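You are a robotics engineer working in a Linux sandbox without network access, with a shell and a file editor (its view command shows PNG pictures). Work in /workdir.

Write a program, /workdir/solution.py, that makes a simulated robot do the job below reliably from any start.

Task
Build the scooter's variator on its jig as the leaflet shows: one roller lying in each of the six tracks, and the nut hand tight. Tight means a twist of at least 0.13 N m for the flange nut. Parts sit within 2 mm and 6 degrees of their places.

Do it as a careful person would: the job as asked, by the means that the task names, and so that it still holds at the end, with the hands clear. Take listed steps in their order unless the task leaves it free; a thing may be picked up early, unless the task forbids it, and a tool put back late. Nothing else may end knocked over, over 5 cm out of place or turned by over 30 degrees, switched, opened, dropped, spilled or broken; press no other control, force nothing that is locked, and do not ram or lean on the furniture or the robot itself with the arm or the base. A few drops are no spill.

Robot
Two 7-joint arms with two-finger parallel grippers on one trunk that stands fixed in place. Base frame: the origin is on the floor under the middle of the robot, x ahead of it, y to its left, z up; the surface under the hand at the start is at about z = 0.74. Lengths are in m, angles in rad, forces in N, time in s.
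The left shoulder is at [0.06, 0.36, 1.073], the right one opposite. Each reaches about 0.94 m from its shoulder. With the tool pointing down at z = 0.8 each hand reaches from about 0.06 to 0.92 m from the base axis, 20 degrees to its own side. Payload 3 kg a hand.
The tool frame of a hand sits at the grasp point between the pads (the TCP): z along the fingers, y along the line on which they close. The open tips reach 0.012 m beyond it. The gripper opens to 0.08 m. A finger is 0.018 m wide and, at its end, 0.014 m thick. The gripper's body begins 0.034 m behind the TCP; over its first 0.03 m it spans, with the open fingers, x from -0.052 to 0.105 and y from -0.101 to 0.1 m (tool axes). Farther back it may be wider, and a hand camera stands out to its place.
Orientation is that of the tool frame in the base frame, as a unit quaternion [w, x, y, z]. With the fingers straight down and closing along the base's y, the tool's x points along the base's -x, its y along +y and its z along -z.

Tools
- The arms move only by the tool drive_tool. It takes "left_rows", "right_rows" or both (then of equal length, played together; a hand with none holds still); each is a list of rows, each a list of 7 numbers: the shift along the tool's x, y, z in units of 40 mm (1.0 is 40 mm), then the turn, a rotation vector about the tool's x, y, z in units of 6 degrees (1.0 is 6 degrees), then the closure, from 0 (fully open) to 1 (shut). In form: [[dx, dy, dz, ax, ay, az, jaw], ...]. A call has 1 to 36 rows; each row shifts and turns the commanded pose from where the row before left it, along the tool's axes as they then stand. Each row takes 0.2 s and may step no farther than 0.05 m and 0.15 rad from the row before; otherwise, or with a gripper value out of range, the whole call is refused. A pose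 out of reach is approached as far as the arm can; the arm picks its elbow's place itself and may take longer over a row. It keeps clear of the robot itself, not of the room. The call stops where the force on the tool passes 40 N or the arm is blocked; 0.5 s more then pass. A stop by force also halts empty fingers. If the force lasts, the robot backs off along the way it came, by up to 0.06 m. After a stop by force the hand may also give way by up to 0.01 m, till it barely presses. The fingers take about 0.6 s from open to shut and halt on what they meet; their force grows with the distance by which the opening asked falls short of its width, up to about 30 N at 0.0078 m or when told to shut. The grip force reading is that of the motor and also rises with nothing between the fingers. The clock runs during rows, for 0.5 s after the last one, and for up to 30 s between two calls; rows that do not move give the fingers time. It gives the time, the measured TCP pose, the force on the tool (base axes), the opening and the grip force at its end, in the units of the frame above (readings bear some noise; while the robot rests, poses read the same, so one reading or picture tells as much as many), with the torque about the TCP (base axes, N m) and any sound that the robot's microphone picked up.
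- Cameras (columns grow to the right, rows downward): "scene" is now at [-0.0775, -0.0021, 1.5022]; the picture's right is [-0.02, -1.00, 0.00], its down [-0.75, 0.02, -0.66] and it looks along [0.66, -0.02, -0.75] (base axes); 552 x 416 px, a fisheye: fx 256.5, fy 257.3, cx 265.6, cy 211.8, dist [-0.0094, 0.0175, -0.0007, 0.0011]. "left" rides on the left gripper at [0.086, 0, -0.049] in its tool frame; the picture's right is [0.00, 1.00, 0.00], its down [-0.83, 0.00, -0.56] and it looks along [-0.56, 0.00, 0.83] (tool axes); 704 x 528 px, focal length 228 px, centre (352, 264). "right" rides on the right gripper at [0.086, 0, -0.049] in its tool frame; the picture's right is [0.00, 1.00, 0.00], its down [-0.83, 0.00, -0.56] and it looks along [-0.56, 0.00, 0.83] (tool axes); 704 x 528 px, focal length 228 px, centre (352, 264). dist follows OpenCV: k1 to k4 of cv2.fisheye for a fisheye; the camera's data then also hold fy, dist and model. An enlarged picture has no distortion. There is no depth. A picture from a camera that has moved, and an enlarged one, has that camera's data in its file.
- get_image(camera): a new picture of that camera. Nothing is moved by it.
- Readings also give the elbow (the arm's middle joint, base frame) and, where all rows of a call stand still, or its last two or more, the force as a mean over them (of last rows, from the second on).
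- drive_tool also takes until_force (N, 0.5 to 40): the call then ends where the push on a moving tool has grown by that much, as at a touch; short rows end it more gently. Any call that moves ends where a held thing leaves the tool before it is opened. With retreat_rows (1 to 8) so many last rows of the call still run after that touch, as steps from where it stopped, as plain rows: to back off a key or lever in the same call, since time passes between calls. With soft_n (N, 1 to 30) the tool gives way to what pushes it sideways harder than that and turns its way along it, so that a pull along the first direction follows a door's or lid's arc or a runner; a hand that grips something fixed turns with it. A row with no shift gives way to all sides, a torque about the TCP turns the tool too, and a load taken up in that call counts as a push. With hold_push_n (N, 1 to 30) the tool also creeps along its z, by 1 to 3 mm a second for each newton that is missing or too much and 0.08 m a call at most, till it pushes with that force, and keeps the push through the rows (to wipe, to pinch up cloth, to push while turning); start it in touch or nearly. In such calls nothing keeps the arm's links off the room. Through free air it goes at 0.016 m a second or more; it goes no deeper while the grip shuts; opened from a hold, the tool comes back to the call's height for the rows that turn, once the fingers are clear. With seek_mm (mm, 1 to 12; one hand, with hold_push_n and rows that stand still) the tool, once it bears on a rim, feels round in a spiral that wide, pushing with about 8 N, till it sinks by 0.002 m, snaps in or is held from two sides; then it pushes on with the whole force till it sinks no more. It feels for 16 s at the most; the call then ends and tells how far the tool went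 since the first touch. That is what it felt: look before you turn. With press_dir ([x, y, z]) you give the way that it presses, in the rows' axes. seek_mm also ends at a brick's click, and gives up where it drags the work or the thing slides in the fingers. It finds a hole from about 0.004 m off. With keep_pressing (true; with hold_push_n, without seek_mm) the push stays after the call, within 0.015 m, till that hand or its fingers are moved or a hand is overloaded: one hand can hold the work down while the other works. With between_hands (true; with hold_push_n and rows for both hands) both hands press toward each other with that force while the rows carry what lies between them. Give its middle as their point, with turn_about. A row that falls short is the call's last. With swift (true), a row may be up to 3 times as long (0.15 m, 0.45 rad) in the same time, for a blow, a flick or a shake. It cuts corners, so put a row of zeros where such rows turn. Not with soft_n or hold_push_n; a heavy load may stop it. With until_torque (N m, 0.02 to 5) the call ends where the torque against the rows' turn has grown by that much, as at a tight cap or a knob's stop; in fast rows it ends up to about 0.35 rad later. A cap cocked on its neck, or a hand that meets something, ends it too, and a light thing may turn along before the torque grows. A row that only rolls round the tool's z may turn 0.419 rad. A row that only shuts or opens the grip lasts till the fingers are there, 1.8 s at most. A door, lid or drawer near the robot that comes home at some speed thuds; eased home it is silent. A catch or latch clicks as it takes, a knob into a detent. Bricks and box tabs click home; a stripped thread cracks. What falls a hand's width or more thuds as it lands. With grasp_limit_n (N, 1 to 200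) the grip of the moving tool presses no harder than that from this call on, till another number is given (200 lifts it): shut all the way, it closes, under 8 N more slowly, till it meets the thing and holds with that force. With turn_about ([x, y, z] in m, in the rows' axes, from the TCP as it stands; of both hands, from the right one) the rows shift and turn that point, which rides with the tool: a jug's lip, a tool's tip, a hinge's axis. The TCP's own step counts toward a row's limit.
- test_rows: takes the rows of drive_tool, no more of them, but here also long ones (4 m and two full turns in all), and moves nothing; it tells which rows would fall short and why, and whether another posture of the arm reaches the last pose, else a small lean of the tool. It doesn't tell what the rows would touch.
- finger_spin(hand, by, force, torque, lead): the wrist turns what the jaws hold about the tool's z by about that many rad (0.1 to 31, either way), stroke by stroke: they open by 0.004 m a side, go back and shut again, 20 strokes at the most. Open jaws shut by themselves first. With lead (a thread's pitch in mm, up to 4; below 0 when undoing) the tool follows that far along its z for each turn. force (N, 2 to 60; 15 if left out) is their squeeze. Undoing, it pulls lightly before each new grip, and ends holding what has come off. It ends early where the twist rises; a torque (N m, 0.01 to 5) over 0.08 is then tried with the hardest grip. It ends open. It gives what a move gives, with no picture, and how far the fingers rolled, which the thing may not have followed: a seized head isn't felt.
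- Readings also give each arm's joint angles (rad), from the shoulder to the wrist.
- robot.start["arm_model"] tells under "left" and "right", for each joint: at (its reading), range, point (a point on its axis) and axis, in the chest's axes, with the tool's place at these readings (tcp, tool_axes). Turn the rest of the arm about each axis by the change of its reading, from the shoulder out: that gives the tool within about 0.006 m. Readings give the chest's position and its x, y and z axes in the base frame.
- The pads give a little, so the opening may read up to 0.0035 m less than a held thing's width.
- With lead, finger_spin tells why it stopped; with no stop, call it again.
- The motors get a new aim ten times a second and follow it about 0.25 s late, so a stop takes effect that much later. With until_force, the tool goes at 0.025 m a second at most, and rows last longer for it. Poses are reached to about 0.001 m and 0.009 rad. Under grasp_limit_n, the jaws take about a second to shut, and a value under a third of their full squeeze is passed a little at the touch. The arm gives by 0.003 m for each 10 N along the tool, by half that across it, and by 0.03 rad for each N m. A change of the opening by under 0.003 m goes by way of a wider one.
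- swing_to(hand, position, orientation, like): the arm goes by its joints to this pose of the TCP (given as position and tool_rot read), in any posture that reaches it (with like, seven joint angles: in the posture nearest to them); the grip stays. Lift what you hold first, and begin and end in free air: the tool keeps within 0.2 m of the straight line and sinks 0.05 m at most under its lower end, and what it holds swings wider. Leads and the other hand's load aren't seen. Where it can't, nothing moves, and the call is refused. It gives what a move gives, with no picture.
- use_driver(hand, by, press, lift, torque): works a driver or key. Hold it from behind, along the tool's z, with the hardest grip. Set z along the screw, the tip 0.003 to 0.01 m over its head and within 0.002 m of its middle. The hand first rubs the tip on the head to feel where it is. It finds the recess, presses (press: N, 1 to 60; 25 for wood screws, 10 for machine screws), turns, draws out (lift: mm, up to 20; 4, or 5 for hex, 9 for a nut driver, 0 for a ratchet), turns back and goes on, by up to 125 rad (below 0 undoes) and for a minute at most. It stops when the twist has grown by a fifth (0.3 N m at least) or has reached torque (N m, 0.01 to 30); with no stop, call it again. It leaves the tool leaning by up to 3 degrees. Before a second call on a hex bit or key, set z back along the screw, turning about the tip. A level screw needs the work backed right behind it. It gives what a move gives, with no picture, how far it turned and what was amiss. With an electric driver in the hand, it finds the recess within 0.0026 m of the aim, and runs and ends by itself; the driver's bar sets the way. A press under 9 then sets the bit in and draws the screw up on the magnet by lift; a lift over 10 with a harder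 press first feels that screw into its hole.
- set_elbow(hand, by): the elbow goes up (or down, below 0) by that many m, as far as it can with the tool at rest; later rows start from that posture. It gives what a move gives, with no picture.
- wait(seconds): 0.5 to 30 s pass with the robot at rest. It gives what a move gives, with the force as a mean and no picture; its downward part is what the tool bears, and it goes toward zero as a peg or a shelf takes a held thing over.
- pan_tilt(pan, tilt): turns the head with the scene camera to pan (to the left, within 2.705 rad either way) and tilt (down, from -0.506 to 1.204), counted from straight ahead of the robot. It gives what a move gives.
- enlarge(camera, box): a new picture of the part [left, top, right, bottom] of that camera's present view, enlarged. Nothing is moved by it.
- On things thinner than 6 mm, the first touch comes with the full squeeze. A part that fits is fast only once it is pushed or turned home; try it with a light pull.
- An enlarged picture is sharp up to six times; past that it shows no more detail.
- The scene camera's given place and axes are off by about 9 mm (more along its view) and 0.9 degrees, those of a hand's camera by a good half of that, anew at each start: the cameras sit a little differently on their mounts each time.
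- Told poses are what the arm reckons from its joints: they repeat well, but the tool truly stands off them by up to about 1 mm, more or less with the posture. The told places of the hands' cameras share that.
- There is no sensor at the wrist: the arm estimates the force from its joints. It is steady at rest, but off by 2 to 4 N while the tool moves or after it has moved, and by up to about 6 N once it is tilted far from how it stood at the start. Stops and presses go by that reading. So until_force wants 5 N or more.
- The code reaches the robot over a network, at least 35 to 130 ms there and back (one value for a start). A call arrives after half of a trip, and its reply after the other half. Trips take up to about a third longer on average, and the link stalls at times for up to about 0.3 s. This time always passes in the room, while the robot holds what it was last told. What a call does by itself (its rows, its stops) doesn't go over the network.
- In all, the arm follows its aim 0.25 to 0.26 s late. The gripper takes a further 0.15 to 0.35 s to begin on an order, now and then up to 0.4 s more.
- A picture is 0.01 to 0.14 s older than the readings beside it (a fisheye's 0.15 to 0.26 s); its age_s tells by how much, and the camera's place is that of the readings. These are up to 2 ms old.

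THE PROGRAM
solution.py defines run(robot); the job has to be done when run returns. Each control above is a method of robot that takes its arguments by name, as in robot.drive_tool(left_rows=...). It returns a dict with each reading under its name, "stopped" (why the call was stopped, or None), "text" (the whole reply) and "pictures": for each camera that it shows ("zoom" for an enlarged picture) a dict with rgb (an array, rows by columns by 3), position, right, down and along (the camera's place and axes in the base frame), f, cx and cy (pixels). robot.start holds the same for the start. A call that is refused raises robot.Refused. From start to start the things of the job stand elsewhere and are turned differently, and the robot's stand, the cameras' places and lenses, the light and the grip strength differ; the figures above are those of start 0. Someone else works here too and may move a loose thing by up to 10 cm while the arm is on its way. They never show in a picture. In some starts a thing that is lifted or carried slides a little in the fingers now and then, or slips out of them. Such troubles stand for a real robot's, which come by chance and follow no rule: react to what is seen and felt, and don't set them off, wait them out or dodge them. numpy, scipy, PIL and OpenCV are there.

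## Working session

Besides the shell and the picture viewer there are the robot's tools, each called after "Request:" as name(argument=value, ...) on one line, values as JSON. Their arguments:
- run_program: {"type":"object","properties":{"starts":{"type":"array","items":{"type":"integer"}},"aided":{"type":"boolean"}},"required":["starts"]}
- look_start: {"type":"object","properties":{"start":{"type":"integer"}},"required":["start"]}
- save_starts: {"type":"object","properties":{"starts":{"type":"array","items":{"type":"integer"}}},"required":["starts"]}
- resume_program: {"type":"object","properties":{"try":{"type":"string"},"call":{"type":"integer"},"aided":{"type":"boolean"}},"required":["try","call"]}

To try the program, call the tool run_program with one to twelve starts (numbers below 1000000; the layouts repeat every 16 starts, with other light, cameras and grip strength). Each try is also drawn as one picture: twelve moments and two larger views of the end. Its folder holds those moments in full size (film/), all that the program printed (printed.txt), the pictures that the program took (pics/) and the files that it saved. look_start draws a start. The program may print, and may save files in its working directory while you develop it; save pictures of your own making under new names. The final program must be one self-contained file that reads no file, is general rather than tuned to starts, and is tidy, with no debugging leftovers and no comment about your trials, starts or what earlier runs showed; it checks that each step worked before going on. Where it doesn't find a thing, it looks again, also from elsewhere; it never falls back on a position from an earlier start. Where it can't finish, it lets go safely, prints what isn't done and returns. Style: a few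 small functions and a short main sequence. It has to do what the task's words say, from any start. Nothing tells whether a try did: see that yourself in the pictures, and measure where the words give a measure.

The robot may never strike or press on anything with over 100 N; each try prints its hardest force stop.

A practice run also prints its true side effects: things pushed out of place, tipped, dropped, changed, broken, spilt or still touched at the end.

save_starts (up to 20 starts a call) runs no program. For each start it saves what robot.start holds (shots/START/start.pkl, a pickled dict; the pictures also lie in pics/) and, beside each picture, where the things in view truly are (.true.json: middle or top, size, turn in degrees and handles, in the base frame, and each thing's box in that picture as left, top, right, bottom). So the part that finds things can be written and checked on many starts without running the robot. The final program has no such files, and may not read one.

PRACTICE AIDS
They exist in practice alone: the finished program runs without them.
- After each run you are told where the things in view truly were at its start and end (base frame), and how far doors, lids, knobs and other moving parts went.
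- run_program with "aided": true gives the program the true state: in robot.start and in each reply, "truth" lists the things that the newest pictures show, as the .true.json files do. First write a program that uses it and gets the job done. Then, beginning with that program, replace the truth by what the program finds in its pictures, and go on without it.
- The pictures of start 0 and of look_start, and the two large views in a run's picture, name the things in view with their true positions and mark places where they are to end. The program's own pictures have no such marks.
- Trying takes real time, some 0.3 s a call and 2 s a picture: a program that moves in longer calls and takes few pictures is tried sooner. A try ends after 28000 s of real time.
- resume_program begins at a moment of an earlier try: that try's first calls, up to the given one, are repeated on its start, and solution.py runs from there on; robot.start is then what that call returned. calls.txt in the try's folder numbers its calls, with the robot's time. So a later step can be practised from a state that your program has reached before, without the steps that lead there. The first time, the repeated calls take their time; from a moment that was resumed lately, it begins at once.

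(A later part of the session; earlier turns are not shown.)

```bash
cd /workdir; cat src/6_plan.py
```

```text
# ------------------------------------------------------------------ planning

class Grip(NamedTuple):
    """A way to hold a part: the tool's pose in the part's frame."""
    tool: np.ndarray
    width: float
    cost: float


class Plan(NamedTuple):
    """A way to take a part from its pose (start) to another (goal), which may be a stop on the table."""
    cost: float
    hand: Hand
    part: Part
    grip: Grip
    start: np.ndarray
    goal: np.ndarray = None
    stopover: bool = False


def clearance(tools, width, blocks):
    """How close the hand comes to some blocks at each of some poses, up to 8."""
    body = hand_points(width)
    x, y, z = np.moveaxis(tools[:, :3, :3] @ body.T + tools[:, :3, 3:], 1, 0).reshape(3, -1).astype(np.float32)
    owners, room = np.repeat(np.arange(len(tools)), len(body)), np.full(len(tools), 8.0)
    for block in sorted(blocks, key=lambda block: -block.summit):
        low = z < block.summit + 8
        if low.mean() < 0.7 if len(z) else False:
            x, y, z, owners, low = x[low], y[low], z[low], owners[low], low[low]
        reach = np.abs(block.frame[:2, :3]) @ (*np.add(block.half, block.radius), block.top) + 8
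        near = low & (np.abs(x - float(block.frame[0, 3])) < reach[0]) & (np.abs(y - float(block.frame[1, 3])) < reach[1])
        np.minimum.at(room, owners[near], block.distance(np.stack([x[near], y[near], z[near]], axis=1)))
    return room


def tightness(room):
    return np.where(room > 0.05, 4 * np.exp(-np.abs(room) / 1.5), np.inf)


def side_grips(shape, width, span, heights, spins=(0,), most=180):
    """Grips across a part's axis, within a span of its height, with the tool tipped by up to most."""
    line = np.outer(np.linspace(*span, 12), Z)
    grips = []
    for tip, height, x in itertools.product(TIPS[np.abs(TIPS) <= most], heights, (-4.5, -2, 0, 2, 4.5)):
        tool = shift(Z * height) @ attitude(spins[0], tip) @ shift((-x, 0, -7.5))
        u, _, w = apply(inv(tool), line).T
        depths = np.minimum(4.5 - np.hypot(np.maximum(np.abs(u) - 4.5, 0), np.maximum(w - 7.5, 0)), w + 7)
        hold = min(1, np.clip(depths / 2.5, 0, 1).mean() * max(1, (span[1] - span[0]) / 8))
        for T in [turn(Z * (spin - spins[0])) @ tool for spin in spins] if hold > 0.25 else ():
            own = tightness(clearance(T[None], width + 0.3, shape.blocks[1:]))[0]
            grips += [Grip(T, width, 1.5 / hold - 1.5 + own + abs(u.mean()) / 10)] * int(own < np.inf)
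    return grips


TIPS = np.array([0, 180] + [sign * tip for sign in (1, -1)
                            for tip in (10, 20, 30, 38, 45, 60, 75, 90, 105, 120, 135, 150, 165)])
GRIPS = {
    SHIM: side_grips(SHIM, 27, (0.4, 1.6), (-0.5, 4.7), most=45),
    WASHER: side_grips(WASHER, 22, (0.4, 2.1), (1, 4.7), most=45),
    SLEEVE: side_grips(SLEEVE, 20, (0.5, 27.5), (19, 24), most=90),
    SHEAVE: side_grips(SHEAVE, 27, (17.8, 25.5), [23.7], (0, 60), 45),
    PLATE: side_grips(PLATE, 25.6, (2, 12.3), [9.5], range(0, 120, 15), 45),
    BUSH: side_grips(BUSH, 15.5, (5.5, 14.6), (7, 10, 12, 14, 16.5)),
    NUT: side_grips(NUT, 19, (1.6, 14), (9, 12, 15), most=90) + side_grips(NUT, 23, (0.3, 1.6), (1, 5)),
    PIN: side_grips(PIN, 5.8, (29, 37.7), [34.5], most=45),
    ROLLER: side_grips(ROLLER, 16, (0.8, 12.2), (6.5, 9), most=90)
    + [Grip(shift(ROLLER.middle) @ turn(X * 90) @ shift((-x, 0, -z)), 13, abs(x) / 3 + (z - 12))
       for z in (16.5, 14, 12) for x in (-4.5, 4.5, 0)],
}
PINCHES = [Grip(attitude(yaw, tip) @ turn(X * roll) @ shift((-x, 0, -z)), 0, cost + abs(roll) / 10)
           for yaw in range(0, 360, 15) for tip in (0, 15, -15, 30, -30, 45) for roll in (0, 15, -15)
           for x, z, cost in ((0, 9, 6), (4.5, 9, 6.5), (-4.5, 9, 6.5), (0, 12, 7.5), (6.5, 11.5, 8), (-6.5, 11.5, 8),
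                              (0, 14, 11), (7, 13.5, 12), (-7, 13.5, 12))]


def hold_costs(hand, tools, width, blocks):
    """How hard it is for a hand to stand at some poses; infinite where it can't."""
    lean = angle_between(tools[..., :3, 2], -Z)
    costs = np.where(lean < 62, (lean / 25) ** 2 + 6 * np.maximum(-tools[..., 2, 0], 0), np.inf)
    strain, roll = hand.strain(tools[costs < np.inf]), hand.posture(tools[costs < np.inf])[3]
    costs[costs < np.inf] += np.where(strain < 0.88, 4 * strain ** 2 + ((roll + 10) / 200) ** 2, np.inf)
    costs[costs < np.inf] += tightness(clearance(tools[costs < np.inf], width, blocks))
    return costs


def best_holds(hand, shape, grips, poses, blocks):
    """For each grip (all of one width), the least cost of it at one of some poses, and that pose."""
    poses = (np.array(poses)[:, None] @ shape.likenesses).reshape(-1, 4, 4)
    costs = hold_costs(hand, poses[:, None] @ np.array([grip.tool for grip in grips]), grips[0].width, blocks)
    return costs.min(axis=0), poses[costs.argmin(axis=0)]


def cheapest(plans):
    return min((plan for plan in plans if plan and plan.cost < np.inf), key=lambda plan: plan.cost, default=None)


def pick_plans(bench, hands, part):
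    """The ways to take hold of a part, grouped by hand and width; their goals are left open."""
    groups = []
    for hand in hands:
        for _, grips in itertools.groupby(GRIPS[part.shape], lambda grip: grip.width):
            grips = list(grips)
            costs, starts = best_holds(hand, part.shape, grips, [part.pose], bench.blocks(part))
            costs += bench.whim(len(costs)) + 20 * max(0.5 - part.score, 0)
            groups.append([Plan(cost + grip.cost, hand, part, grip, start)
                           for cost, grip, start in zip(costs, grips, starts) if cost < np.inf])
    return [group for group in groups if group]


def pinch_plans(bench, hands, part):
    """The same for a rough pinch, heedless of how it lies, that gets a small part out of a corner."""
    tools = shift(part.middle) @ np.array([pinch.tool for pinch in PINCHES])
    width, groups = 2 * part.shape.radius + 1, []
    for hand in hands if part.shape in (ROLLER, BUSH, NUT) else ():
        costs = hold_costs(hand, tools, width, bench.blocks(part))
        costs += [pinch.cost for pinch in PINCHES] + bench.whim(len(costs))
        groups.append([Plan(costs[k], hand, part, Grip(inv(part.pose) @ tools[k], width, 0), part.pose)
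                       for k in np.argsort(costs)[:8] if costs[k] < np.inf])
    return [group for group in groups if group]


def complete(bench, groups, goals):
    """The best of some ways to hold a part by which it can be brought to one of some goals."""
    plans = []
    for group in groups:
        hand, part = group[0].hand, group[0].part
        costs, ends = best_holds(hand, part.shape, [plan.grip for plan in group], goals, bench.blocks(part))
        plans += [plan._replace(cost=plan.cost + cost, goal=end) for plan, cost, end in zip(group, costs, ends)]
    return cheapest(plans)


def free_spot(bench, part):
    """A roomy place on the table that both hands reach well."""
    spots = apply(bench.jig, lattice(range(-200, 41, 15), range(-450, 451, 15), [5]))
    room = np.min([block.distance(spots) for block in bench.blocks(part) if block is not TABLE_TOP], axis=0)
    room = np.minimum(room, spots[:, 0] - bench.jig[0, 3] + 245) - part.shape.radius
    tools = np.array([shift(spot) @ attitude(0) for spot in spots])
    costs = sum(hand.strain(tools) for hand in bench.hands) + norm(spots - bench.jig[:3, 3], axis=1) / 300
    return spots[(costs - np.minimum(room, 45) / 10 + bench.whim(len(spots)) / 4).argmin()] * (1, 1, 0) + Z * TABLE


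def plan_stopover(bench, groups, goals):
    """A way to set a part down so that it can then be brought to a goal, or at least lies better."""
    part = groups[0][0].part
    shape, spot, plans = part.shape, free_spot(bench, part), []
    for tilt in [0] * (shape is not ROLLER) + [90] * (len(shape.rests) > 1):
        for yaw in range(0, 360, 30) if tilt else range(0, max(shape.period, 1), 15):
            rest = shape.resting(spot, tilt, yaw)
            askew = ([shape.resting(spot, tilt + more, yaw) for more in (-18, 18)] if tilt else
                     [shape.resting(spot, 15, a) for a in range(0, 360, 45)])
            for poses, risk in ([rest], 3), (askew[:99 * (len(shape.rests) > 1)], 5):
                plan = poses and complete(bench, groups, poses)
                if plan and not any(other.cost < plan.cost + risk + 2 for other in plans):
                    onward = complete(bench, pick_plans(bench, bench.hands, Part(shape, rest)), goals)
                    plans.append(plan._replace(cost=plan.cost + risk + (onward.cost if onward else 25), stopover=True))
        if plans and cheapest(plans).cost < 18:
            break
    return cheapest(plans)


def choose(bench, parts, goals):
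    """The best way to bring one of some parts to one of some goals, or nearer to it."""
    holds = [pick_plans(bench, bench.hands, part) for part in parts]
    plans = [complete(bench, groups, goals) for groups in holds]
    for part, groups in zip(parts, holds):
        if not any(plan and plan.cost < 10 for plan in plans):
            groups = groups + pinch_plans(bench, bench.hands, part)
            plans += [plan_stopover(bench, groups, goals)] if groups else []
    return cheapest(plans)
```

```bash
cd /workdir; cat src/7_job.py src/8_main.py
```

```text
# ------------------------------------------------------------------- looking

def go(bench, hand, goal, **options):
    """Takes a hand to a pose, with the other one out of the way."""
    for other in bench.hands:
        if other is not hand:
            park(bench, other)
    hand.travel(goal, bench.blocks(), **options)


def park(bench, hand):
    if norm((hand.aim - hand.home)[:3, 3]) > 20:
        hand.travel(hand.home, bench.blocks())


def find_jig(bench, hand):
    for x, y in itertools.product((600, 480), (-100, 100, -300)):
        go(bench, hand, shift((x, y, 1050)) @ attitude(0))
        view = hand.look(np.array([x + 100, y, TABLE]), 500)
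        for pixel in itertools.islice(view.patches(RED, 120, 0.2, lambda points: points[..., 0] < 1200), 3):
            point = view.on_level(pixel, TABLE + 14) - Z * 14
            score, T = locate(hand.look(point, 130), JIG, spun(shift(point), 360, 5), 30, (9, 9, 9, 1, 1, 4))
            if score > 0.6:
                return shift(T[:3, 3] * (1, 1, 0) + Z * TABLE) @ turn(Z * bearing(T[:3, 0]))
    raise Mishap("the jig is not to be seen")


def calibrate(bench, hand):
    """Finds how a hand's camera sits from views of the jig; gives the jig's pose as that hand has it."""
    point, slack = apply(bench.jig, Z * 40), (9, 9, 9, 2, 2, 2)
    views, seen = [], []
    for yaw, tip, distance in ((-170, 25, 220), (-110, 0, 200), (-50, 15, 260), (90, 10, 200), (30, -20, 200),
                               (0, 0, 200)):
        go(bench, hand, hand.facing(point, distance, bearing(point - hand.shoulder) + hand.sign * yaw, tip), land=False)
        view = hand.look(point - Z * 20, 105)
        _, T = locate(view, JIG, [bench.jig @ turn(Z * a) for a in (-2, 0, 2)], 25, slack)
        score, T = refine(view, JIG, T, slack)
        if score > 0.6:
            views.append(view)
            seen.append(T)
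    if len(views) < 4:
        raise Mishap(f"the {hand.side} camera does not see the jig well")
    hand.white = np.percentile(views[-1].colours(apply(seen[-1], LABEL)), 75, axis=0)
    hand.mount, jig, _ = fit_mount(views, seen, bench.jig)
    return jig


def scan(bench, hand, y, tip=0.0):
    """Looks anew at a strip of the table, y to the left of the jig."""
    point = apply(bench.jig, (-40, y, 0))
    go(bench, hand, hand.facing(point, 320, 0, tip), land=False)
    if 200 < abs(y) < 350:
        bench.find_board(hand.look(apply(bench.jig, (-75, 275 * hand.sign, 0)), 220), hand.sign)
    bench.forget(point, 75, Y)
    for x in (-140, 10):
        bench.find_parts(hand.look(apply(bench.jig, (x, y, 0)), 125))


def survey(bench):
    """Finds the jig, sets both hands by it, and finds the parts."""
    bench.set_jig(find_jig(bench, bench.hands[0]))
    for hand in bench.hands:
        jig = calibrate(bench, hand)
        if hand is bench.hands[0]:
            bench.set_jig(raised(jig, TABLE - jig[2, 3]))
        hand.aim = shift((bench.jig - jig)[:3, 3]) @ hand.aim
        hand.offset = hand.offset + (bench.jig - jig)[:3, 3]
        for y in (225, 75, 375, 525):
            scan(bench, hand, y * hand.sign)


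def find(bench, shape):
    """The loose parts of a shape; looks for one, from other places too, if none is known."""
    last = bench.last_place[1] - bench.jig[1, 3]
    strips = sorted(range(-525, 526, 150), key=lambda y: abs(y - last))
    for y, tip in [(last, 10)] + [(y, 20) for y in strips] + [(y * 6 / 7, -10) for y in strips] + [(None, None)]:
        parts = [part for part in bench.loose if part.shape is shape]
        if parts:
            return parts
        if y is not None:
            hand = bench.hands[int(y > 0)]
            hand.set_gap(80, move=False)
            scan(bench, hand, y, tip)
    raise Mishap(f"no {shape.name} is to be seen")


def inspect(bench, plan):
    """The part of a plan, as the hand sees it from close by."""
    hand, part = plan.hand, plan.part
    go(bench, hand, hand.facing(part.middle, 140, hand.split(plan.start @ plan.grip.tool)[1]), land=False)
    bench.forget(part.middle, part.shape.radius + 3)
    bench.last_place = part.middle
    for radius in (part.shape.radius + 25, 130):
        bench.find_parts(hand.look(part.middle, radius))
        near = [other for other in bench.loose if other.shape is part.shape and norm(other.middle - part.middle) < 15]
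        if near:
            return near[0]
    return None


def regard(hand, shape, held):
    """A held part's pose in the tool's frame, corrected by a picture."""
    view = hand.look(apply(hand.pose @ held, shape.middle), 1.3 * max(shape.radius, shape.height / 2) + 6)
    guesses = [view.tool @ held @ turn(Z * a) for a in ((0, -15, 15, 30) if shape is NUT else (0,))]
    score, T = locate(view, shape, guesses, 5, (2, 2, 2, 3, 3, 3))
    return inv(view.tool) @ T if score > 0.35 else held


def refit(bench, view, shape):
    """Corrects the pose of a large part on the shaft by a picture; gives the score."""
    part, = bench.fitted(shape)
    score, T = locate(view, shape, [part.pose @ turn(Z * a) for a in (0, -4, 4, -8, 8)], 1, (0.5, 0.5, 0.3, 0.3, 0.3, 5))
    if score > 0.4:
        bench.move_built(part, T)
    return score


# ------------------------------------------------------------------ handling

def pick(bench, plan):
    hand, shape, tool = plan.hand, plan.part.shape, plan.start @ plan.grip.tool
    up = unit(Z - tool[:3, 1] * tool[2, 1])
    flat = shape.height < 3 and apply(plan.grip.tool, FINGER)[:, 2].min() > 0
    hand.set_gap(plan.grip.width + OPENING, move=False)
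    go(bench, hand, shift(35 * up) @ tool)
    if hand.feel(raised(tool, -2 * flat), 5) > 2 + 2 * flat:
        raise Mishap(f"something is in the way of the fingers at the {shape.name}")
    hand.set_gap(0)
    bench.forget(plan.part.middle, shape.radius + 3)
    if not 0.65 * plan.grip.width < hand.gap < plan.grip.width + 4.5:
        hand.set_gap(plan.grip.width + OPENING)
        raise Mishap(f"the fingers missed the {shape.name}")
    hand.move(shift(20 * up) @ hand.aim, 8)


def let_go(hand, wider=OPENING, rise=45):
    hand.set_gap(hand.gap + wider)
    hand.move(raised(hand.aim, rise), 20)


def carry(bench, plan, hover):
    """Brings a held part to some height over its goal; gives its pose in the tool's frame."""
    held = inv(plan.grip.tool)
    go(bench, plan.hand, raised(plan.goal, hover) @ plan.grip.tool, load=apply(held, plan.part.shape.corners))
    return regard(plan.hand, plan.part.shape, held)


def lower(bench, plan, hover):
    """Lowers a held part to its goal, and tries a little to each side if it is caught on the way."""
    hand, shape = plan.hand, plan.part.shape
    held = carry(bench, plan, hover)
    for nudge in [0 * X, 0 * X, *polar(1.0, np.array([0, 180, 90, 270]))]:
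        tool = shift(nudge) @ plan.goal @ inv(held)
        hand.move(raised(tool, hover))
        if hand.feel(tool) < 2.5:
            return let_go(hand)
        hand.move(raised(tool, hover), 8)
        held = regard(hand, shape, held)
    raise Mishap(f"the {shape.name} does not go down")


def fetch(bench, shape, goals):
    """Picks up a part so that it can be brought to a goal, by way of the table if need be."""
    for _ in range(7):
        parts = find(bench, shape)
        plan = choose(bench, parts, goals)
        if not plan:
            bench.forget(parts[0].middle, 1)
            raise Mishap(f"there is no way to take hold of the {shape.name}")
        plan.hand.set_gap(plan.grip.width + OPENING, move=False)
        part = inspect(bench, plan)
        holds = pick_plans(bench, [plan.hand], part) if part else []
        if part and plan.stopover:
            plan = complete(bench, holds + pinch_plans(bench, [plan.hand], part), [plan.goal])
            if plan:
                pick(bench, plan)
                lower(bench, plan, 25)
                bench.sightings.append(bench.settled(shape, plan.goal))
        elif plan := complete(bench, holds, goals):
            pick(bench, plan)
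            return plan
    raise Mishap(f"the {shape.name} could not be brought into a good grip")


def turn_sheave(bench, angle):
    """Turns the sheave on the shaft by one of its pins, or by the bush on it."""
    sheave, = bench.fitted(SHEAVE)
    arc = [sheave.pose @ turn(Z * a) for a in np.linspace(0, angle, int(abs(angle) / 6) + 3)]
    blocks = [TABLE_TOP] + bench.furniture + sheave.blocks[:3] + sum((p.blocks for p in bench.fitted(PLATE)), [])
    options = []
    for hand, pin in itertools.product(bench.hands, PINS):
        shape, seat = (PIN, pin) if is_free(bench, BUSH, sheave.pose @ shift(pin)) else (BUSH, pin + Z * BUSH_SEAT)
        grips = [grip._replace(tool=T @ grip.tool) for grip in GRIPS[shape] for T in PIN.likenesses]
        tools = np.array([shift(apply(T, seat)) for T in arc])[:, None] @ np.array([grip.tool for grip in grips])
        costs = hold_costs(hand, tools[[0, len(arc) // 2, -1]], grips[0].width, blocks).max(axis=0)
        costs += [grip.cost + (hand is not bench.hands[0]) for grip in grips] + bench.whim(len(grips))
        options.append((costs.min(), hand, list(tools[:, costs.argmin()]), grips[0].width))
    cost, hand, tools, width = min(options, key=lambda option: option[0])
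    if cost == np.inf:
        raise Mishap("no pin of the sheave is within reach")
    hand.set_gap(width + OPENING, move=False)
    go(bench, hand, raised(tools[0], 25))
    if hand.feel(tools[0]) > 2:
        raise Mishap("something is in the way of the fingers at the sheave")
    hand.set_gap(width - 3.5)
    hand.follow(tools[1:])
    let_go(hand)
    bench.move_built(sheave, arc[-1])
    refit(bench, view_work(bench, hand), SHEAVE)


# ------------------------------------------------------------------ building

# Heights over the table at which a part is held over the shaft, is let go, and sits.
HEIGHTS = {SHIM: (109, 72, 47.5), SLEEVE: (109, 56, 49), SHEAVE: (110, 52, 49.2), PLATE: (110, 78, 76.5),
           WASHER: (108, 95, 89.5), NUT: (108, 98, 99)}
BUSH_SEAT, NUT_SEAT = 24.8, 92  # over the sheave's foot, and over the table
SHEAVE_YAW = 62  # a pin toward the label, once the nut has dragged it round a little


def view_work(bench, hand):
    return hand.look(apply(bench.jig, Z * 70), 58)


def in_track(sheave, angle, radius, height):
    return sheave @ turn(Z * angle) @ shift((radius, 0, height)) @ turn(X * 90) @ shift(-ROLLER.middle)


def is_free(bench, shape, seat):
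    return not any(Part(shape, seat).overlaps(part) for part in bench.fitted(shape))


def confirm(bench, hand, shape, seat):
    """Checks that a part sits in its place, and takes note of it."""
    view = view_work(bench, hand)
    if bench.fitted(SHEAVE):
        refit(bench, view, SHEAVE)
    view = hand.look(apply(seat, shape.middle), 1.3 * max(shape.radius, shape.height / 2) + 12)
    fits = [refine(view, shape, raised(seat, z), (0.5, 0.5, 2, 1, 1, 6)) for z in (0, 2, 4, 7)]
    score, T = max(fits, key=lambda fit: fit[0])
    note("confirm", shape.name, score, apply(T, shape.middle) - apply(seat, shape.middle), turn_vector(T @ inv(seat)))
    bench.built.append(Part(shape, T if score > 0.35 else seat, score))


def fit_on_shaft(bench, shape):
    hover, release, seat = HEIGHTS[shape]
    yaw = bearing(bench.fitted(SHEAVE)[0].pose[:3, 0]) if shape is PLATE else bearing(bench.jig[:3, 0]) + SHEAVE_YAW
    goal = shift(apply(bench.jig, Z * release)) @ turn(Z * yaw)
    plan = fetch(bench, shape, [goal] if shape is PLATE else spun(goal, shape.period, 15))
    lower(bench, plan, hover - release)
    confirm(bench, plan.hand, shape, raised(plan.goal, seat - release))


def over_seat(bench, shape, angle):
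    """Where a roller or bush is let go, at some angle round the sheave."""
    sheave = bench.fitted(SHEAVE)[0].pose
    return in_track(sheave, angle, 25, 42.5) if shape is ROLLER else sheave @ shift(polar(33, angle, BUSH_SEAT))


def free_seats(bench, shape):
    return [a for a in (TRACKS if shape is ROLLER else (0, 120, 240)) if is_free(bench, shape, over_seat(bench, shape, a))]


def bring_seat_near(bench, shape):
    """Turns the sheave while all its free seats are much harder to reach than they could be."""
    angles = np.arange(0, 360, 15)
    blocks = [TABLE_TOP] + bench.furniture + sum((part.blocks for part in bench.fitted(PLATE)), [])
    grips = GRIPS[ROLLER][-1:] if shape is ROLLER else [grip for grip in GRIPS[BUSH] if grip.cost < 0.4]
    for _ in range(3):
        costs = np.array([best_holds(bench.hands[0], shape, grips, [over_seat(bench, shape, a)], blocks)[0].min()
                          for a in angles])
        free = np.array(free_seats(bench, shape))
        if not costs[free // 15].min() > costs.min() + (2.5 if shape is ROLLER else 5):
            return
        turns = wrap(angles[costs < costs.min() + 1.2, None] - free).ravel()
        turn_sheave(bench, np.clip(min(turns, key=abs), -60, 60))


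def fit_bush(bench):
    bring_seat_near(bench, BUSH)
    plan = fetch(bench, BUSH, [over_seat(bench, BUSH, a) for a in free_seats(bench, BUSH)])
    lower(bench, plan, 17.5)
    confirm(bench, plan.hand, BUSH, plan.goal)


def fit_roller(bench):
    bring_seat_near(bench, ROLLER)
    sheave, = bench.fitted(SHEAVE)
    plan = fetch(bench, ROLLER, [over_seat(bench, ROLLER, a) for a in free_seats(bench, ROLLER)])
    hand, over = plan.hand, inv(sheave.pose) @ plan.goal
    track = bearing(apply(over, ROLLER.middle))
    held = carry(bench, plan, 5)
    hand.move(plan.goal @ inv(held))
    view = view_work(bench, hand)
    refit(bench, view, SHEAVE)
    sheave, = bench.fitted(SHEAVE)
    held = inv(view.tool) @ refine(view, ROLLER, view.tool @ held, (1, 1, 1, 1, 1, 1))[1]
    goal = sheave.pose @ over
    hand.settle(goal @ inv(held), goal[:3, 2], 0.15)
    let_go(hand, 4)
    confirm(bench, hand, ROLLER, in_track(sheave.pose, track, 21.3, 17.2))


def square_sheave(bench):
    for _ in range(3):
        error = wrap(SHEAVE_YAW - bearing((inv(bench.jig) @ bench.fitted(SHEAVE)[0].pose)[:3, 0]), 120)
        if abs(error) < 2:
            return
        turn_sheave(bench, error)


def build_in(bench, shape):
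    if shape is WASHER:
        square_sheave(bench)
    if shape is ROLLER:
        fit_roller(bench)
    elif shape is BUSH:
        fit_bush(bench)
    else:
        fit_on_shaft(bench, shape)


def see_nut(bench, hand):
    """The nut's pose on the shaft, from a picture."""
    nut, = bench.fitted(NUT)
    view = hand.look(nut.middle, 26)
    guesses = [shift(apply(bench.jig, Z * (nut.pose[2, 3] - TABLE + z))) @ turn(Z * (bearing(nut.pose[:3, 0]) + a))
               for z in (0, -2.5, 2.5) for a in (0, 20, 40)]
    score, T = max((refine(view, NUT, T, (0.3, 0.3, 2, 1, 1, 10)) for T in guesses), key=lambda fit: fit[0])
    note("nut", score, T[:3, 3] - bench.jig[:3, 3], bearing(T[:3, 0]))
    if score > 0.35:
        bench.move_built(nut, shift(apply(bench.jig, Z * (T[2, 3] - TABLE))) @ turn(Z * bearing(T[:3, 0])))
    return bench.fitted(NUT)[0]


def plan_strokes(bench):
    """The hand, the grip, and the range of the nut's yaw (from, to) through which they can best turn it."""
    yaws, nut = np.arange(0, 720, 10), bench.fitted(NUT)[0]
    grips = [grip for grip in GRIPS[NUT] if grip.width == 19 and grip.cost < 2]
    poses = np.array([shift(apply(bench.jig, Z * NUT_SEAT)) @ turn(Z * a) for a in yaws])
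    options = []
    for hand in bench.hands:
        costs = hold_costs(hand, poses[:, None] @ np.array([grip.tool for grip in grips]), 21, bench.blocks(nut))
        for span, first in itertools.product((7, 13, 19), range(36)):
            worst = costs[first:first + span + 1].max(axis=0) + [grip.cost for grip in grips]
            options.append((worst.min() + 30 / span, hand, grips[worst.argmin()], yaws[first + span], yaws[first]))
    cost, *strokes_ = min(options, key=lambda option: option[0])
    if cost == np.inf:
        raise Mishap("the nut is out of reach")
    return strokes_


def tighten(bench):
    """Turns the nut down, stroke by stroke, till it resists enough to force the jaws apart."""
    hand, grip, most, least = plan_strokes(bench)
    note("strokes", hand.side, most, least, grip.tool[2, 0])

    def tools(height, start, end, step, pitch=0.0):
        return [shift(apply(bench.jig, Z * (height + pitch * (a - start) / 360))) @ turn(Z * a) @ grip.tool
                for a in np.linspace(start, end, int(abs(end - start) / step) + 2)]

    nut, = bench.fitted(NUT)
    yaw = most - (most - bearing(nut.pose[:3, 0])) % 60
    hand.set_gap(28, move=False)
    go(bench, hand, raised(tools(nut.pose[2, 3] - TABLE, yaw, yaw, 1)[0], 20))
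    for stroke in range(70):
        if stroke % 3 == 0:
            nut = see_nut(bench, hand)
        height, last = nut.pose[2, 3] - TABLE, yaw
        yaw = most - (most - bearing(nut.pose[:3, 0])) % 60
        hand.set_gap(28, move=False)
        if stroke:
            hand.play([hand.aim] + tools(height, last, yaw, 24), 0.6, swift=True)
        else:
            hand.feel(tools(height, yaw, yaw, 1)[0])
        hand.set_gap(0)
        gap = hand.gap
        while yaw > least:
            end = max(least, yaw - (25 if height < NUT_SEAT + 1.5 else 360))
            hand.play(tools(height - 0.7 * (height > 98), yaw, end, 14, 1.5), until_torque=0.45, swift=True)
            reached = end + wrap(bearing((hand.pose @ inv(grip.tool))[:3, 0]) - end)
            height, yaw = height - 1.5 * (yaw - reached) / 360, reached if hand.reading["stopped"] else end
            if hand.gap > gap + 0.6 and height < NUT_SEAT + 1.5:
                return let_go(hand)
            if hand.reading["stopped"]:
                break
        bench.move_built(nut, shift(apply(bench.jig, Z * height)) @ turn(Z * yaw))
        nut, = bench.fitted(NUT)
    raise Mishap("the nut does not get tight")


# ------------------------------------------------------------------- the job

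def recover(bench):
    """Gets the hands clear after a mishap."""
    for hand in bench.hands:
        hand.aim = hand.pose
        if hand.pose[2, 3] < TABLE + 200:
            bench.last_place = hand.pose[:3, 3]
            let_go(hand)


def persist(bench, step, *arguments):
    for bench.setbacks in range(5):
        try:
            return step(bench, *arguments)
        except Mishap as mishap:
            print(f"Trying again: {mishap}.")
            recover(bench)
    raise Mishap("a step failed again and again")


def run(robot):
    bench = Bench([Hand(robot, "right"), Hand(robot, "left")])
    try:
        persist(bench, survey)
        for shape in ORDER:
            persist(bench, build_in, shape)
        persist(bench, tighten)
    except Mishap as mishap:
        print(f"Not done: {mishap}.")
    for hand in bench.hands:
        park(bench, hand)
```

```bash
cd /workdir; cat dev/devlog.py dev/mk.sh dev/util.py dev/t_plan.py dev/truth.py
```

```text
# ---- dev logging
import pickle, time, sys, traceback
np.set_printoptions(precision=2,suppress=True,linewidth=200)
_LOG=[]; _TXT=[]; _T=[0.0]; _CALL=[0]; _EV=[]
def _fmt(a): return '%.2f'%a if isinstance(a,(float,np.floating)) else str(a)
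def note(*a): _TXT.append('%6.1f c%-4d '%(_T[0],_CALL[0])+' '.join(map(_fmt,a)))
def _pose(T): return '%s ax%s yaw %.1f'%(T[:3,3],T[:3,2],bearing(T[:3,0]))
_look=Hand.look
def _logged(self,point,radius):
    v=_look(self,point,radius); _CALL[0]+=1
    _LOG.append(dict(rgb=cv2.imencode('.png',v.rgb)[1],f=v.focal,cx=v.centre[0]+.5,cy=v.centre[1]+.5,tool=v.tool,mount=self.mount,white=self.white,gap=v.gap,side=self.side,point=np.array(point),time=self.reading['time'],fits=[],by=sys._getframe(1).f_code.co_name))
    v.index=len(_LOG)-1; note('  look',v.index,self.side,_LOG[-1]['by'],np.array(point),radius)
    return v
Hand.look=_logged
_play=Hand.play
def _played(self,poses,trust=0.0,**o):
    n=len(self.rows(poses,3 if o.get('swift') else 1)); r=_play(self,poses,trust,**o); _T[0]=self.reading['time']; _CALL[0]+=(n+35)//36
    f=sys._getframe(1); who=[]
    while len(who)<3 and f: who+=[f.f_code.co_name] if f.f_code.co_name not in ('follow','_w','go') else []; f=f.f_back
    extra=[l for l in self.reading['text'].split('\n') if 'sound' in l.lower() or 'microphone' in l.lower() or 'heard' in l.lower()]
    note('   ',self.side[0],'<'.join(who),n,self.pose[:3,3].round(1),'err',(self.pose-poses[-1])[:3,3],'%.1f'%norm(turn_vector(self.pose@inv(poses[-1]))),'gap %.1f'%self.gap,'F',np.round(self.read('wrist_force'),1),'Mz %.2f'%self.read('wrist_torque')[2],'st %.2f'%self.strain(self.pose),('STOP '+r) if r else '',extra or '')
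    return r
Hand.play=_played
def _wrap(name,after):
    f=globals()[name]
    def _w(*a,**k):
        t=time.process_time(); r=f(*a,**k); after(sys._getframe(1).f_code.co_name,a,r,time.process_time()-t); return r
    globals()[name]=_w
def _fit(by,a,r,t):
    if by in ('recognise','locate','<listcomp>') and not (by=='<listcomp>' and sys._getframe(3).f_code.co_name not in ('locate','recognise')): return
    note('  fit',by,a[0].index,a[1].name,r[0],_pose(r[1])); _LOG[a[0].index]['fits'].append((a[1].name,r[0],r[1]))
_wrap('locate',_fit); _wrap('refine',_fit)
_wrap('regard',lambda by,a,r,t:note('  held',apply(r,a[1].middle),'change',apply(r,a[1].middle)-apply(a[2],a[1].middle),turn_vector(r@inv(a[2]))))
_wrap('fit_mount',lambda by,a,r,t:note('mount',(inv(LENS)@r[0])[:3,3],turn_vector(inv(LENS)@r[0]),'jig',_pose(r[1]),r[2]))
_wrap('scan',lambda by,a,r,t:note('scan',a[2],'cpu',t,[(p.shape.name.split()[-1],round(float(p.score),2),*p.middle.round().astype(int).tolist()) for p in a[0].loose if abs(p.middle[1]-a[0].jig[1,3]-a[2])<90]))
_wrap('inspect',lambda by,a,r,t:note('inspect',*((r.shape.name,r.score,_pose(r.pose),'moved',r.middle-a[1].part.middle) if r else ('NOT FOUND',))))
def _lean(T): return 'lean %.0f tip %.0f'%(angle_between(T[:3,2],-Z),np.degrees(np.arcsin(T[2,0])))
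_pick=pick
def pick(bench,p):
    note('PICK',p.part.shape.name,p.hand.side,'cost',p.cost,'w',p.grip.width,_lean(p.start@p.grip.tool),'->',_lean(p.goal@p.grip.tool),'goal',_pose(p.goal),'held',apply(inv(p.grip.tool),p.part.shape.middle)); _pick(bench,p)
_wrap('choose',lambda by,a,r,t:(note('CHOOSE cpu',t,r and (r.hand.side,round(r.cost,1),r.part.middle,r.stopover)),r and r.stopover and _EV.append('stage-'+r.part.shape.name.split()[-1])))
_wrap('turn_sheave',lambda by,a,r,t:(note('TURNED',a[1],'now',bearing(a[0].fitted(SHEAVE)[0].pose[:3,0])),_EV.append('turn')))
_print=print
def print(*a): note('PRINT',*a); _EV.append('[%.0f %s]'%(_T[0],' '.join(map(str,a))[:110]))
_run=run
def run(robot):
    t0=time.time()
    try: (body if 'body' in globals() else _run)(robot)
    except Exception: note(traceback.format_exc()); _EV.append(traceback.format_exc()[-400:])
    finally:
        pickle.dump(_LOG,open('views.pkl','wb')); open('log.txt','w').write('\n'.join(_TXT)+'\n')
        _print('sim %.0f real %.0f cpu %.0f'%(_T[0],time.time()-t0,time.process_time()),*_EV)
#!/bin/bash
cd /workdir; cat src/[1-8]_*.py dev/devlog.py "$@" > solution.py; python3 -m py_compile solution.py; date
import glob, pickle, time, sys
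SRC=''.join(open(f).read() for f in sorted(glob.glob('/workdir/src/[1-8]_*.py')))
exec(compile(SRC,'src','exec'))
np.set_printoptions(precision=2,suppress=True,linewidth=170)
def toolpose(pic,r,h,mode='b'):
    C=np.eye(4); C[:3,:3]=Rotation.from_matrix(np.array([pic['right'],pic['down'],pic['along']]).T).as_matrix(); C[:3,3]=np.array(pic['position'])*1000
    T=C@inv(LENS)
    return T if mode=='a' else placed(T,np.array(r[h+'_position'])*1000)
def draw(view,items,gamma=0.7):
    im=np.ascontiguousarray((255*(view.rgb/view.rgb.max())**gamma).astype('u1')[...,::-1])
    for shape,T in items:
        for u,v in view.outline(shape,T)[1]:
            cv2.circle(im,(int(u*16),int(v*16)),14,(0,0,255),-1,cv2.LINE_AA,4)
    return im
def mont(ims,cols,w=704,out='/tmp/m.png'):
    ims=[cv2.resize(i,(w,w*3//4),interpolation=cv2.INTER_AREA) for i in ims]
    while len(ims)%cols: ims.append(np.zeros_like(ims[0]))
    cv2.imwrite(out,np.vstack([np.hstack(ims[i:i+cols]) for i in range(0,len(ims),cols)]))
def load(run):
    out=[]
    for d in pickle.load(open(glob.glob(f'/workdir/runs/{run}*/views.pkl')[0],'rb')):
        d['rgb']=cv2.imdecode(d['rgb'],1); v=View(d,d['tool'],d['mount'],d['gap'],d.get('white',np.ones(3))); v.info=d; out.append(v)
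    return out
def runof(s): return glob.glob(f'/workdir/runs/01[56]_start{s%16+16}')[0].split('/')[-1]
def tiles(s):
    V=load(runof(s)); J=V[0].info['jigs']
    out=[v for v in V if abs(v.info['point'][2]-740)<3 and not np.allclose(v.info['mount'],LENS) and any(abs(v.info['point'][0]-J[v.info['side']][0,3]-x)<6 for x in (-145,35,-75))]
    for side in J:
        cal=[v for v in V if v.info['side']==side and abs(v.info['point'][2]-760)<3][-1]; mine=[v for v in out if v.info['side']==side]
        cal.camera=cal.tool@mine[0].info['mount']; cal.eye=cal.camera[:3,3]
        w=np.percentile(cal.colours(apply(J[side],LABEL)),75,axis=0)
        for v in mine: v.white=w
    return out,J
import sys; sys.path.insert(0,'/workdir/dev')
import time; t0=time.time()
from util import *
from truth import *
from multiprocessing import Pool
print('import',time.time()-t0,{k.name:len(v) for k,v in GRIPS.items()})
class R: start={f'{s}_{k}':v for s in ('left','right') for k,v in (('position',[.4,0,1]),('tool_rot',[0,0,1,0]))}
def lean(T): return '%.0f/%.0f'%(angle_between(T[:3,2],-Z),np.degrees(np.arcsin(T[2,0])))
def scene(s):
    f=f'/tmp/scene{s}.pkl'
    B=Bench([Hand(R,'right'),Hand(R,'left')]); names={x.name:x for x in ORDER+[BOARD]}
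    try: J,bo,si=pickle.load(open(f,'rb'))
    except Exception:
        V,J=tiles(s); J=raised(J['right'],740-J['right'][2,3]); B.set_jig(J)
        wide=[v for v in V if 1/v.scale(v.info['point'])>0.7]
        for v in wide: B.find_board(v,1 if v.info['side']=='left' else -1)
        rc=B.recognise; B.recognise=lambda v,*a:(lambda p:(p.score>.66 and p.shape.period==120 and B.sightings.append(p),p)[1])(rc(v,*a))
        for v in V:
            if v not in wide: B.find_parts(v)
        bo={k:p.pose for k,p in B.boards.items()}; si=[(p.shape.name,p.pose,p.score) for p in B.loose]; pickle.dump((J,bo,si),open(f,'wb'))
    B.set_jig(J); B.boards={k:Part(BOARD,T) for k,T in bo.items()}; B.sightings=[Part(names[n],T,sc) for n,T,sc in si]
    return B
def one(s):
    B=scene(s); out=['== %d'%s]; sheave=B.jig@shift(Z*49.2)@turn(Z*62)
    for shape in ORDER:
        t0=time.process_time(); line=shape.name.split()[-1][:4]
        if not [p for p in B.loose if p.shape is shape]: out.append(line+' none'); continue
        if shape is ROLLER: goals=[in_track(sheave,a,25,42.5) for a in (TRACKS if B.jig[0,3]<790 else [120,135])]
        elif shape is BUSH: goals=[sheave@shift(polar(33,a,24.8)) for a in (105,120,135)] if B.jig[0,3]>790 else [T for T in [sheave@shift(p+Z*24.8) for p in PINS] if is_free(B,BUSH,T)]
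        else: goals=spun(B.jig@shift(Z*HEIGHTS[shape][1])@turn(Z*62),shape.period*(shape is not PLATE),15)
        for k in range(4):
            parts=[p for p in B.loose if p.shape is shape]
            p=choose(B,parts,goals)
            if not p: line+=' NO PLAN'; B.forget(parts[0].middle,1); break
            line+=' %s%.0f %s>%s'%(p.hand.side[0],p.cost,lean(p.start@p.grip.tool),lean(p.goal@p.grip.tool))+' PINCH'*(p.grip.cost==0 and p.grip.width==2*shape.radius+1)
            B.forget(p.part.middle,1)
            if not p.stopover: break
            line+=' STAGE(t%.0f)'%angle_between(p.goal[:3,2],Z); B.sightings.append(B.settled(shape,p.goal))
        seat=sheave if shape is SHEAVE else raised(p.goal if p else goals[0],HEIGHTS[shape][2]-HEIGHTS[shape][1]) if shape in HEIGHTS else in_track(sheave,TRACKS[len(B.fitted(ROLLER))],21.3,17.2) if shape is ROLLER else p.goal if p else goals[0]
        B.built.append(Part(shape,seat@shift(Z*500*(shape is BUSH and B.jig[0,3]>790)))); t=time.process_time()-t0; out+=[line+(' %.0fs'%t if t>4 else '')]*(not p or p.cost>8 or k>0)
    B.built=[p for p in B.built if p.shape is not BUSH]+[Part(BUSH,sheave@shift(p+Z*24.8)) for p in PINS]; h,g,m,l=plan_strokes(B); out.append('strokes %s %d..%d tip %.0f'%(h.side,m,l,np.degrees(np.arcsin(g.tool[2,0]))))
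    return ' | '.join(out)
if __name__=='__main__':
    for o in Pool(2).imap(one,[int(a) for a in sys.argv[1:]] or range(16)): print(o,flush=True)
import json, glob, numpy as np
JIGS={0:(715,-10),5:(715,-10),1:(765,-10),15:(765,-10),2:(765,-60),3:(815,-10),4:(815,40),6:(815,-110),10:(815,-110),7:(665,40),8:(715,-110),9:(865,-10),11:(665,-110),12:(815,-160),13:(865,-110),14:(715,-160)}
def truth(s):
    out=[]
    for f in sorted(glob.glob(f'/workdir/shots/{s%16}/pics/*.true.json')):
        for t in json.load(open(f))['things']:
            if not any(t['name']==o['name'] and t['centre']==o['centre'] for o in out): out.append(t)
    return out
if __name__=='__main__':
    for s in range(16):
        J=np.array(JIGS[s]); T=truth(s)
        print(s,J,len(T))
        print('  ',' | '.join('%s %d %d %d t%d'%(t['name'].split()[-1][:4]+t['name'][0],*(np.array(t['centre'])*1000-[*J,740]).round(),t['tilt']) for t in T))
```

```bash
cd /workdir; export OMP_NUM_THREADS=1; sed -i "s/' PINCH'\*(p.grip.cost==0 and p.grip.width==2\*shape.radius+1)/' PINCH'*bool(p.grip.cost==0 and p.grip.width==2*shape.radius+1)/" dev/t_plan.py; time python3 dev/t_plan.py
```

```text
import 2.304795742034912 {'dark shim': 110, 'bright washer': 110, 'steel sleeve': 170, 'sliding sheave': 52, 'ramp plate': 328, 'guide bush': 661, 'flange nut': 478, 'pin': 55, 'roller': 179}
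== 0 | strokes right 510..320 tip -0multiprocessing.pool.RemoteTraceback: 
"""
Traceback (most recent call last):
  File "/workdir/dev/t_plan.py", line 40, in one
    B.built.append(Part(shape,seat@shift(Z*500*(shape is BUSH and B.jig[0,3]>790)))); t=time.process_time()-t0; out+=[line+(' %.0fs'%t if t>4 else '')]*(not p or p.cost>8 or k>0)
                                                                                                                     ~~~~~~~~~~~~~~~~~~~~~~~~~~~~~~~~~~^^~~~~~~~~~~~~~~~~~~~~~~~~~
TypeError: can't multiply sequence by non-int of type 'numpy.bool'
"""

The above exception was the direct cause of the following exception:

Traceback (most recent call last):
  File "/workdir/dev/t_plan.py", line 44, in <module>
    for o in Pool(2).imap(one,[int(a) for a in sys.argv[1:]] or range(16)): print(o,flush=True)
             ~~~~~~~~~~~~^^^^^^^^^^^^^^^^^^^^^^^^^^^^^^^^^^^^^^^^^^^^^^^^^
TypeError: can't multiply sequence by non-int of type 'numpy.bool'

real	0m11.655s
user	0m17.917s
sys	0m1.088s
```

```bash
cd /workdir; export OMP_NUM_THREADS=1; sed -i "s/\*(not p or p.cost>8 or k>0)/*bool(not p or p.cost>8 or k>0)/" dev/t_plan.py; time python3 dev/t_plan.py; dev/mk.sh
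```

```text
import 1.0225648880004883 {'dark shim': 110, 'bright washer': 110, 'steel sleeve': 170, 'sliding sheave': 52, 'ramp plate': 328, 'guide bush': 661, 'flange nut': 478, 'pin': 55, 'roller': 179}
== 0 | strokes right 510..320 tip -0
== 1 | roll r8 1/-0>0/0 | roll r17 45/45>27/-27 STAGE(t72) r1 0/-0>0/0 | roll NO PLAN | roll l18 30/-30>42/42 STAGE(t72) r1 0/-0>0/0 | strokes right 500..310 tip -0
== 2 | nut l12 10/-10>10/-10 | strokes right 500..310 tip -0
== 3 | strokes right 420..350 tip -20
== 4 | roll r6 2/-2>0/-0 STAGE(t90) l1 0/-0>15/15 | bush r28 11/-11>3/3 STAGE(t108) l17 30/-30>60/60 19s | bush r38 45/45>27/-27 STAGE(t108) l20 30/30>60/-60 11s | strokes left 370..300 tip -20
== 5 | roll NO PLAN | nut l18 2/-2>0/-0 STAGE(t90) r13 45/45>45/-45 4s | strokes right 510..320 tip -0
== 6 | shim l9 38/38>38/38 | slee l8 38/38>38/38 | shea l11 28/27>38/38 | plat r10 30/30>30/30 | strokes right 490..300 tip -0
== 7 | strokes right 510..320 tip -0
== 8 | roll r9 30/30>30/30 STAGE(t90) r0 0/-0>0/-0 | strokes right 500..310 tip -0
== 9 | shim l8 38/38>38/38 | slee l8 38/38>38/38 | shea l13 38/38>38/38 | roll r18 30/30>30/30 PINCH STAGE(t90) r3 0/-0>30/30 | plat l15 1/0>0/-0 STAGE(t0) r10 38/38>38/38 | wash l9 38/38>38/38 | strokes right 420..350 tip -38
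== 10 | shea l10 0/-0>0/-0 STAGE(t0) r5 10/10>10/10 | roll r23 20/-20>52/52 STAGE(t72) r1 0/-0>0/0 | roll NO PLAN | bush r10 38/38>38/38 | strokes right 490..300 tip -0
== 11 | roll r8 15/15>0/0 | roll r17 30/-30>42/42 STAGE(t72) l0 0/-0>0/0 | strokes right 500..310 tip -0
== 12 | slee l5 0/-0>0/-0 STAGE(t0) r1 10/10>10/10 | shea l10 0/-0>0/-0 STAGE(t0) r4 10/10>10/10 | strokes right 490..300 tip -0
== 13 | shim l19 0/0>0/-0 STAGE(t0) r11 20/20>20/20 | slee r14 31/-31>60/60 | shea l13 0/0>0/-0 STAGE(t0) r7 20/20>20/20 | plat l13 20/20>20/20 STAGE(t0) r6 20/20>20/20 | nut l8 0/-0>0/-0 STAGE(t0) r4 20/20>20/20 | strokes right 410..340 tip -20
== 14 | roll r16 30/30>17/16 PINCH STAGE(t90) r0 0/-0>0/-0 | roll r24 20/-20>52/52 STAGE(t72) r0 0/-0>0/-0 | strokes right 490..300 tip -0
== 15 | roll none | strokes right 500..310 tip -0
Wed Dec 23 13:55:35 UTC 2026
real	1m33.313s
user	2m48.136s
sys	0m5.063s
```

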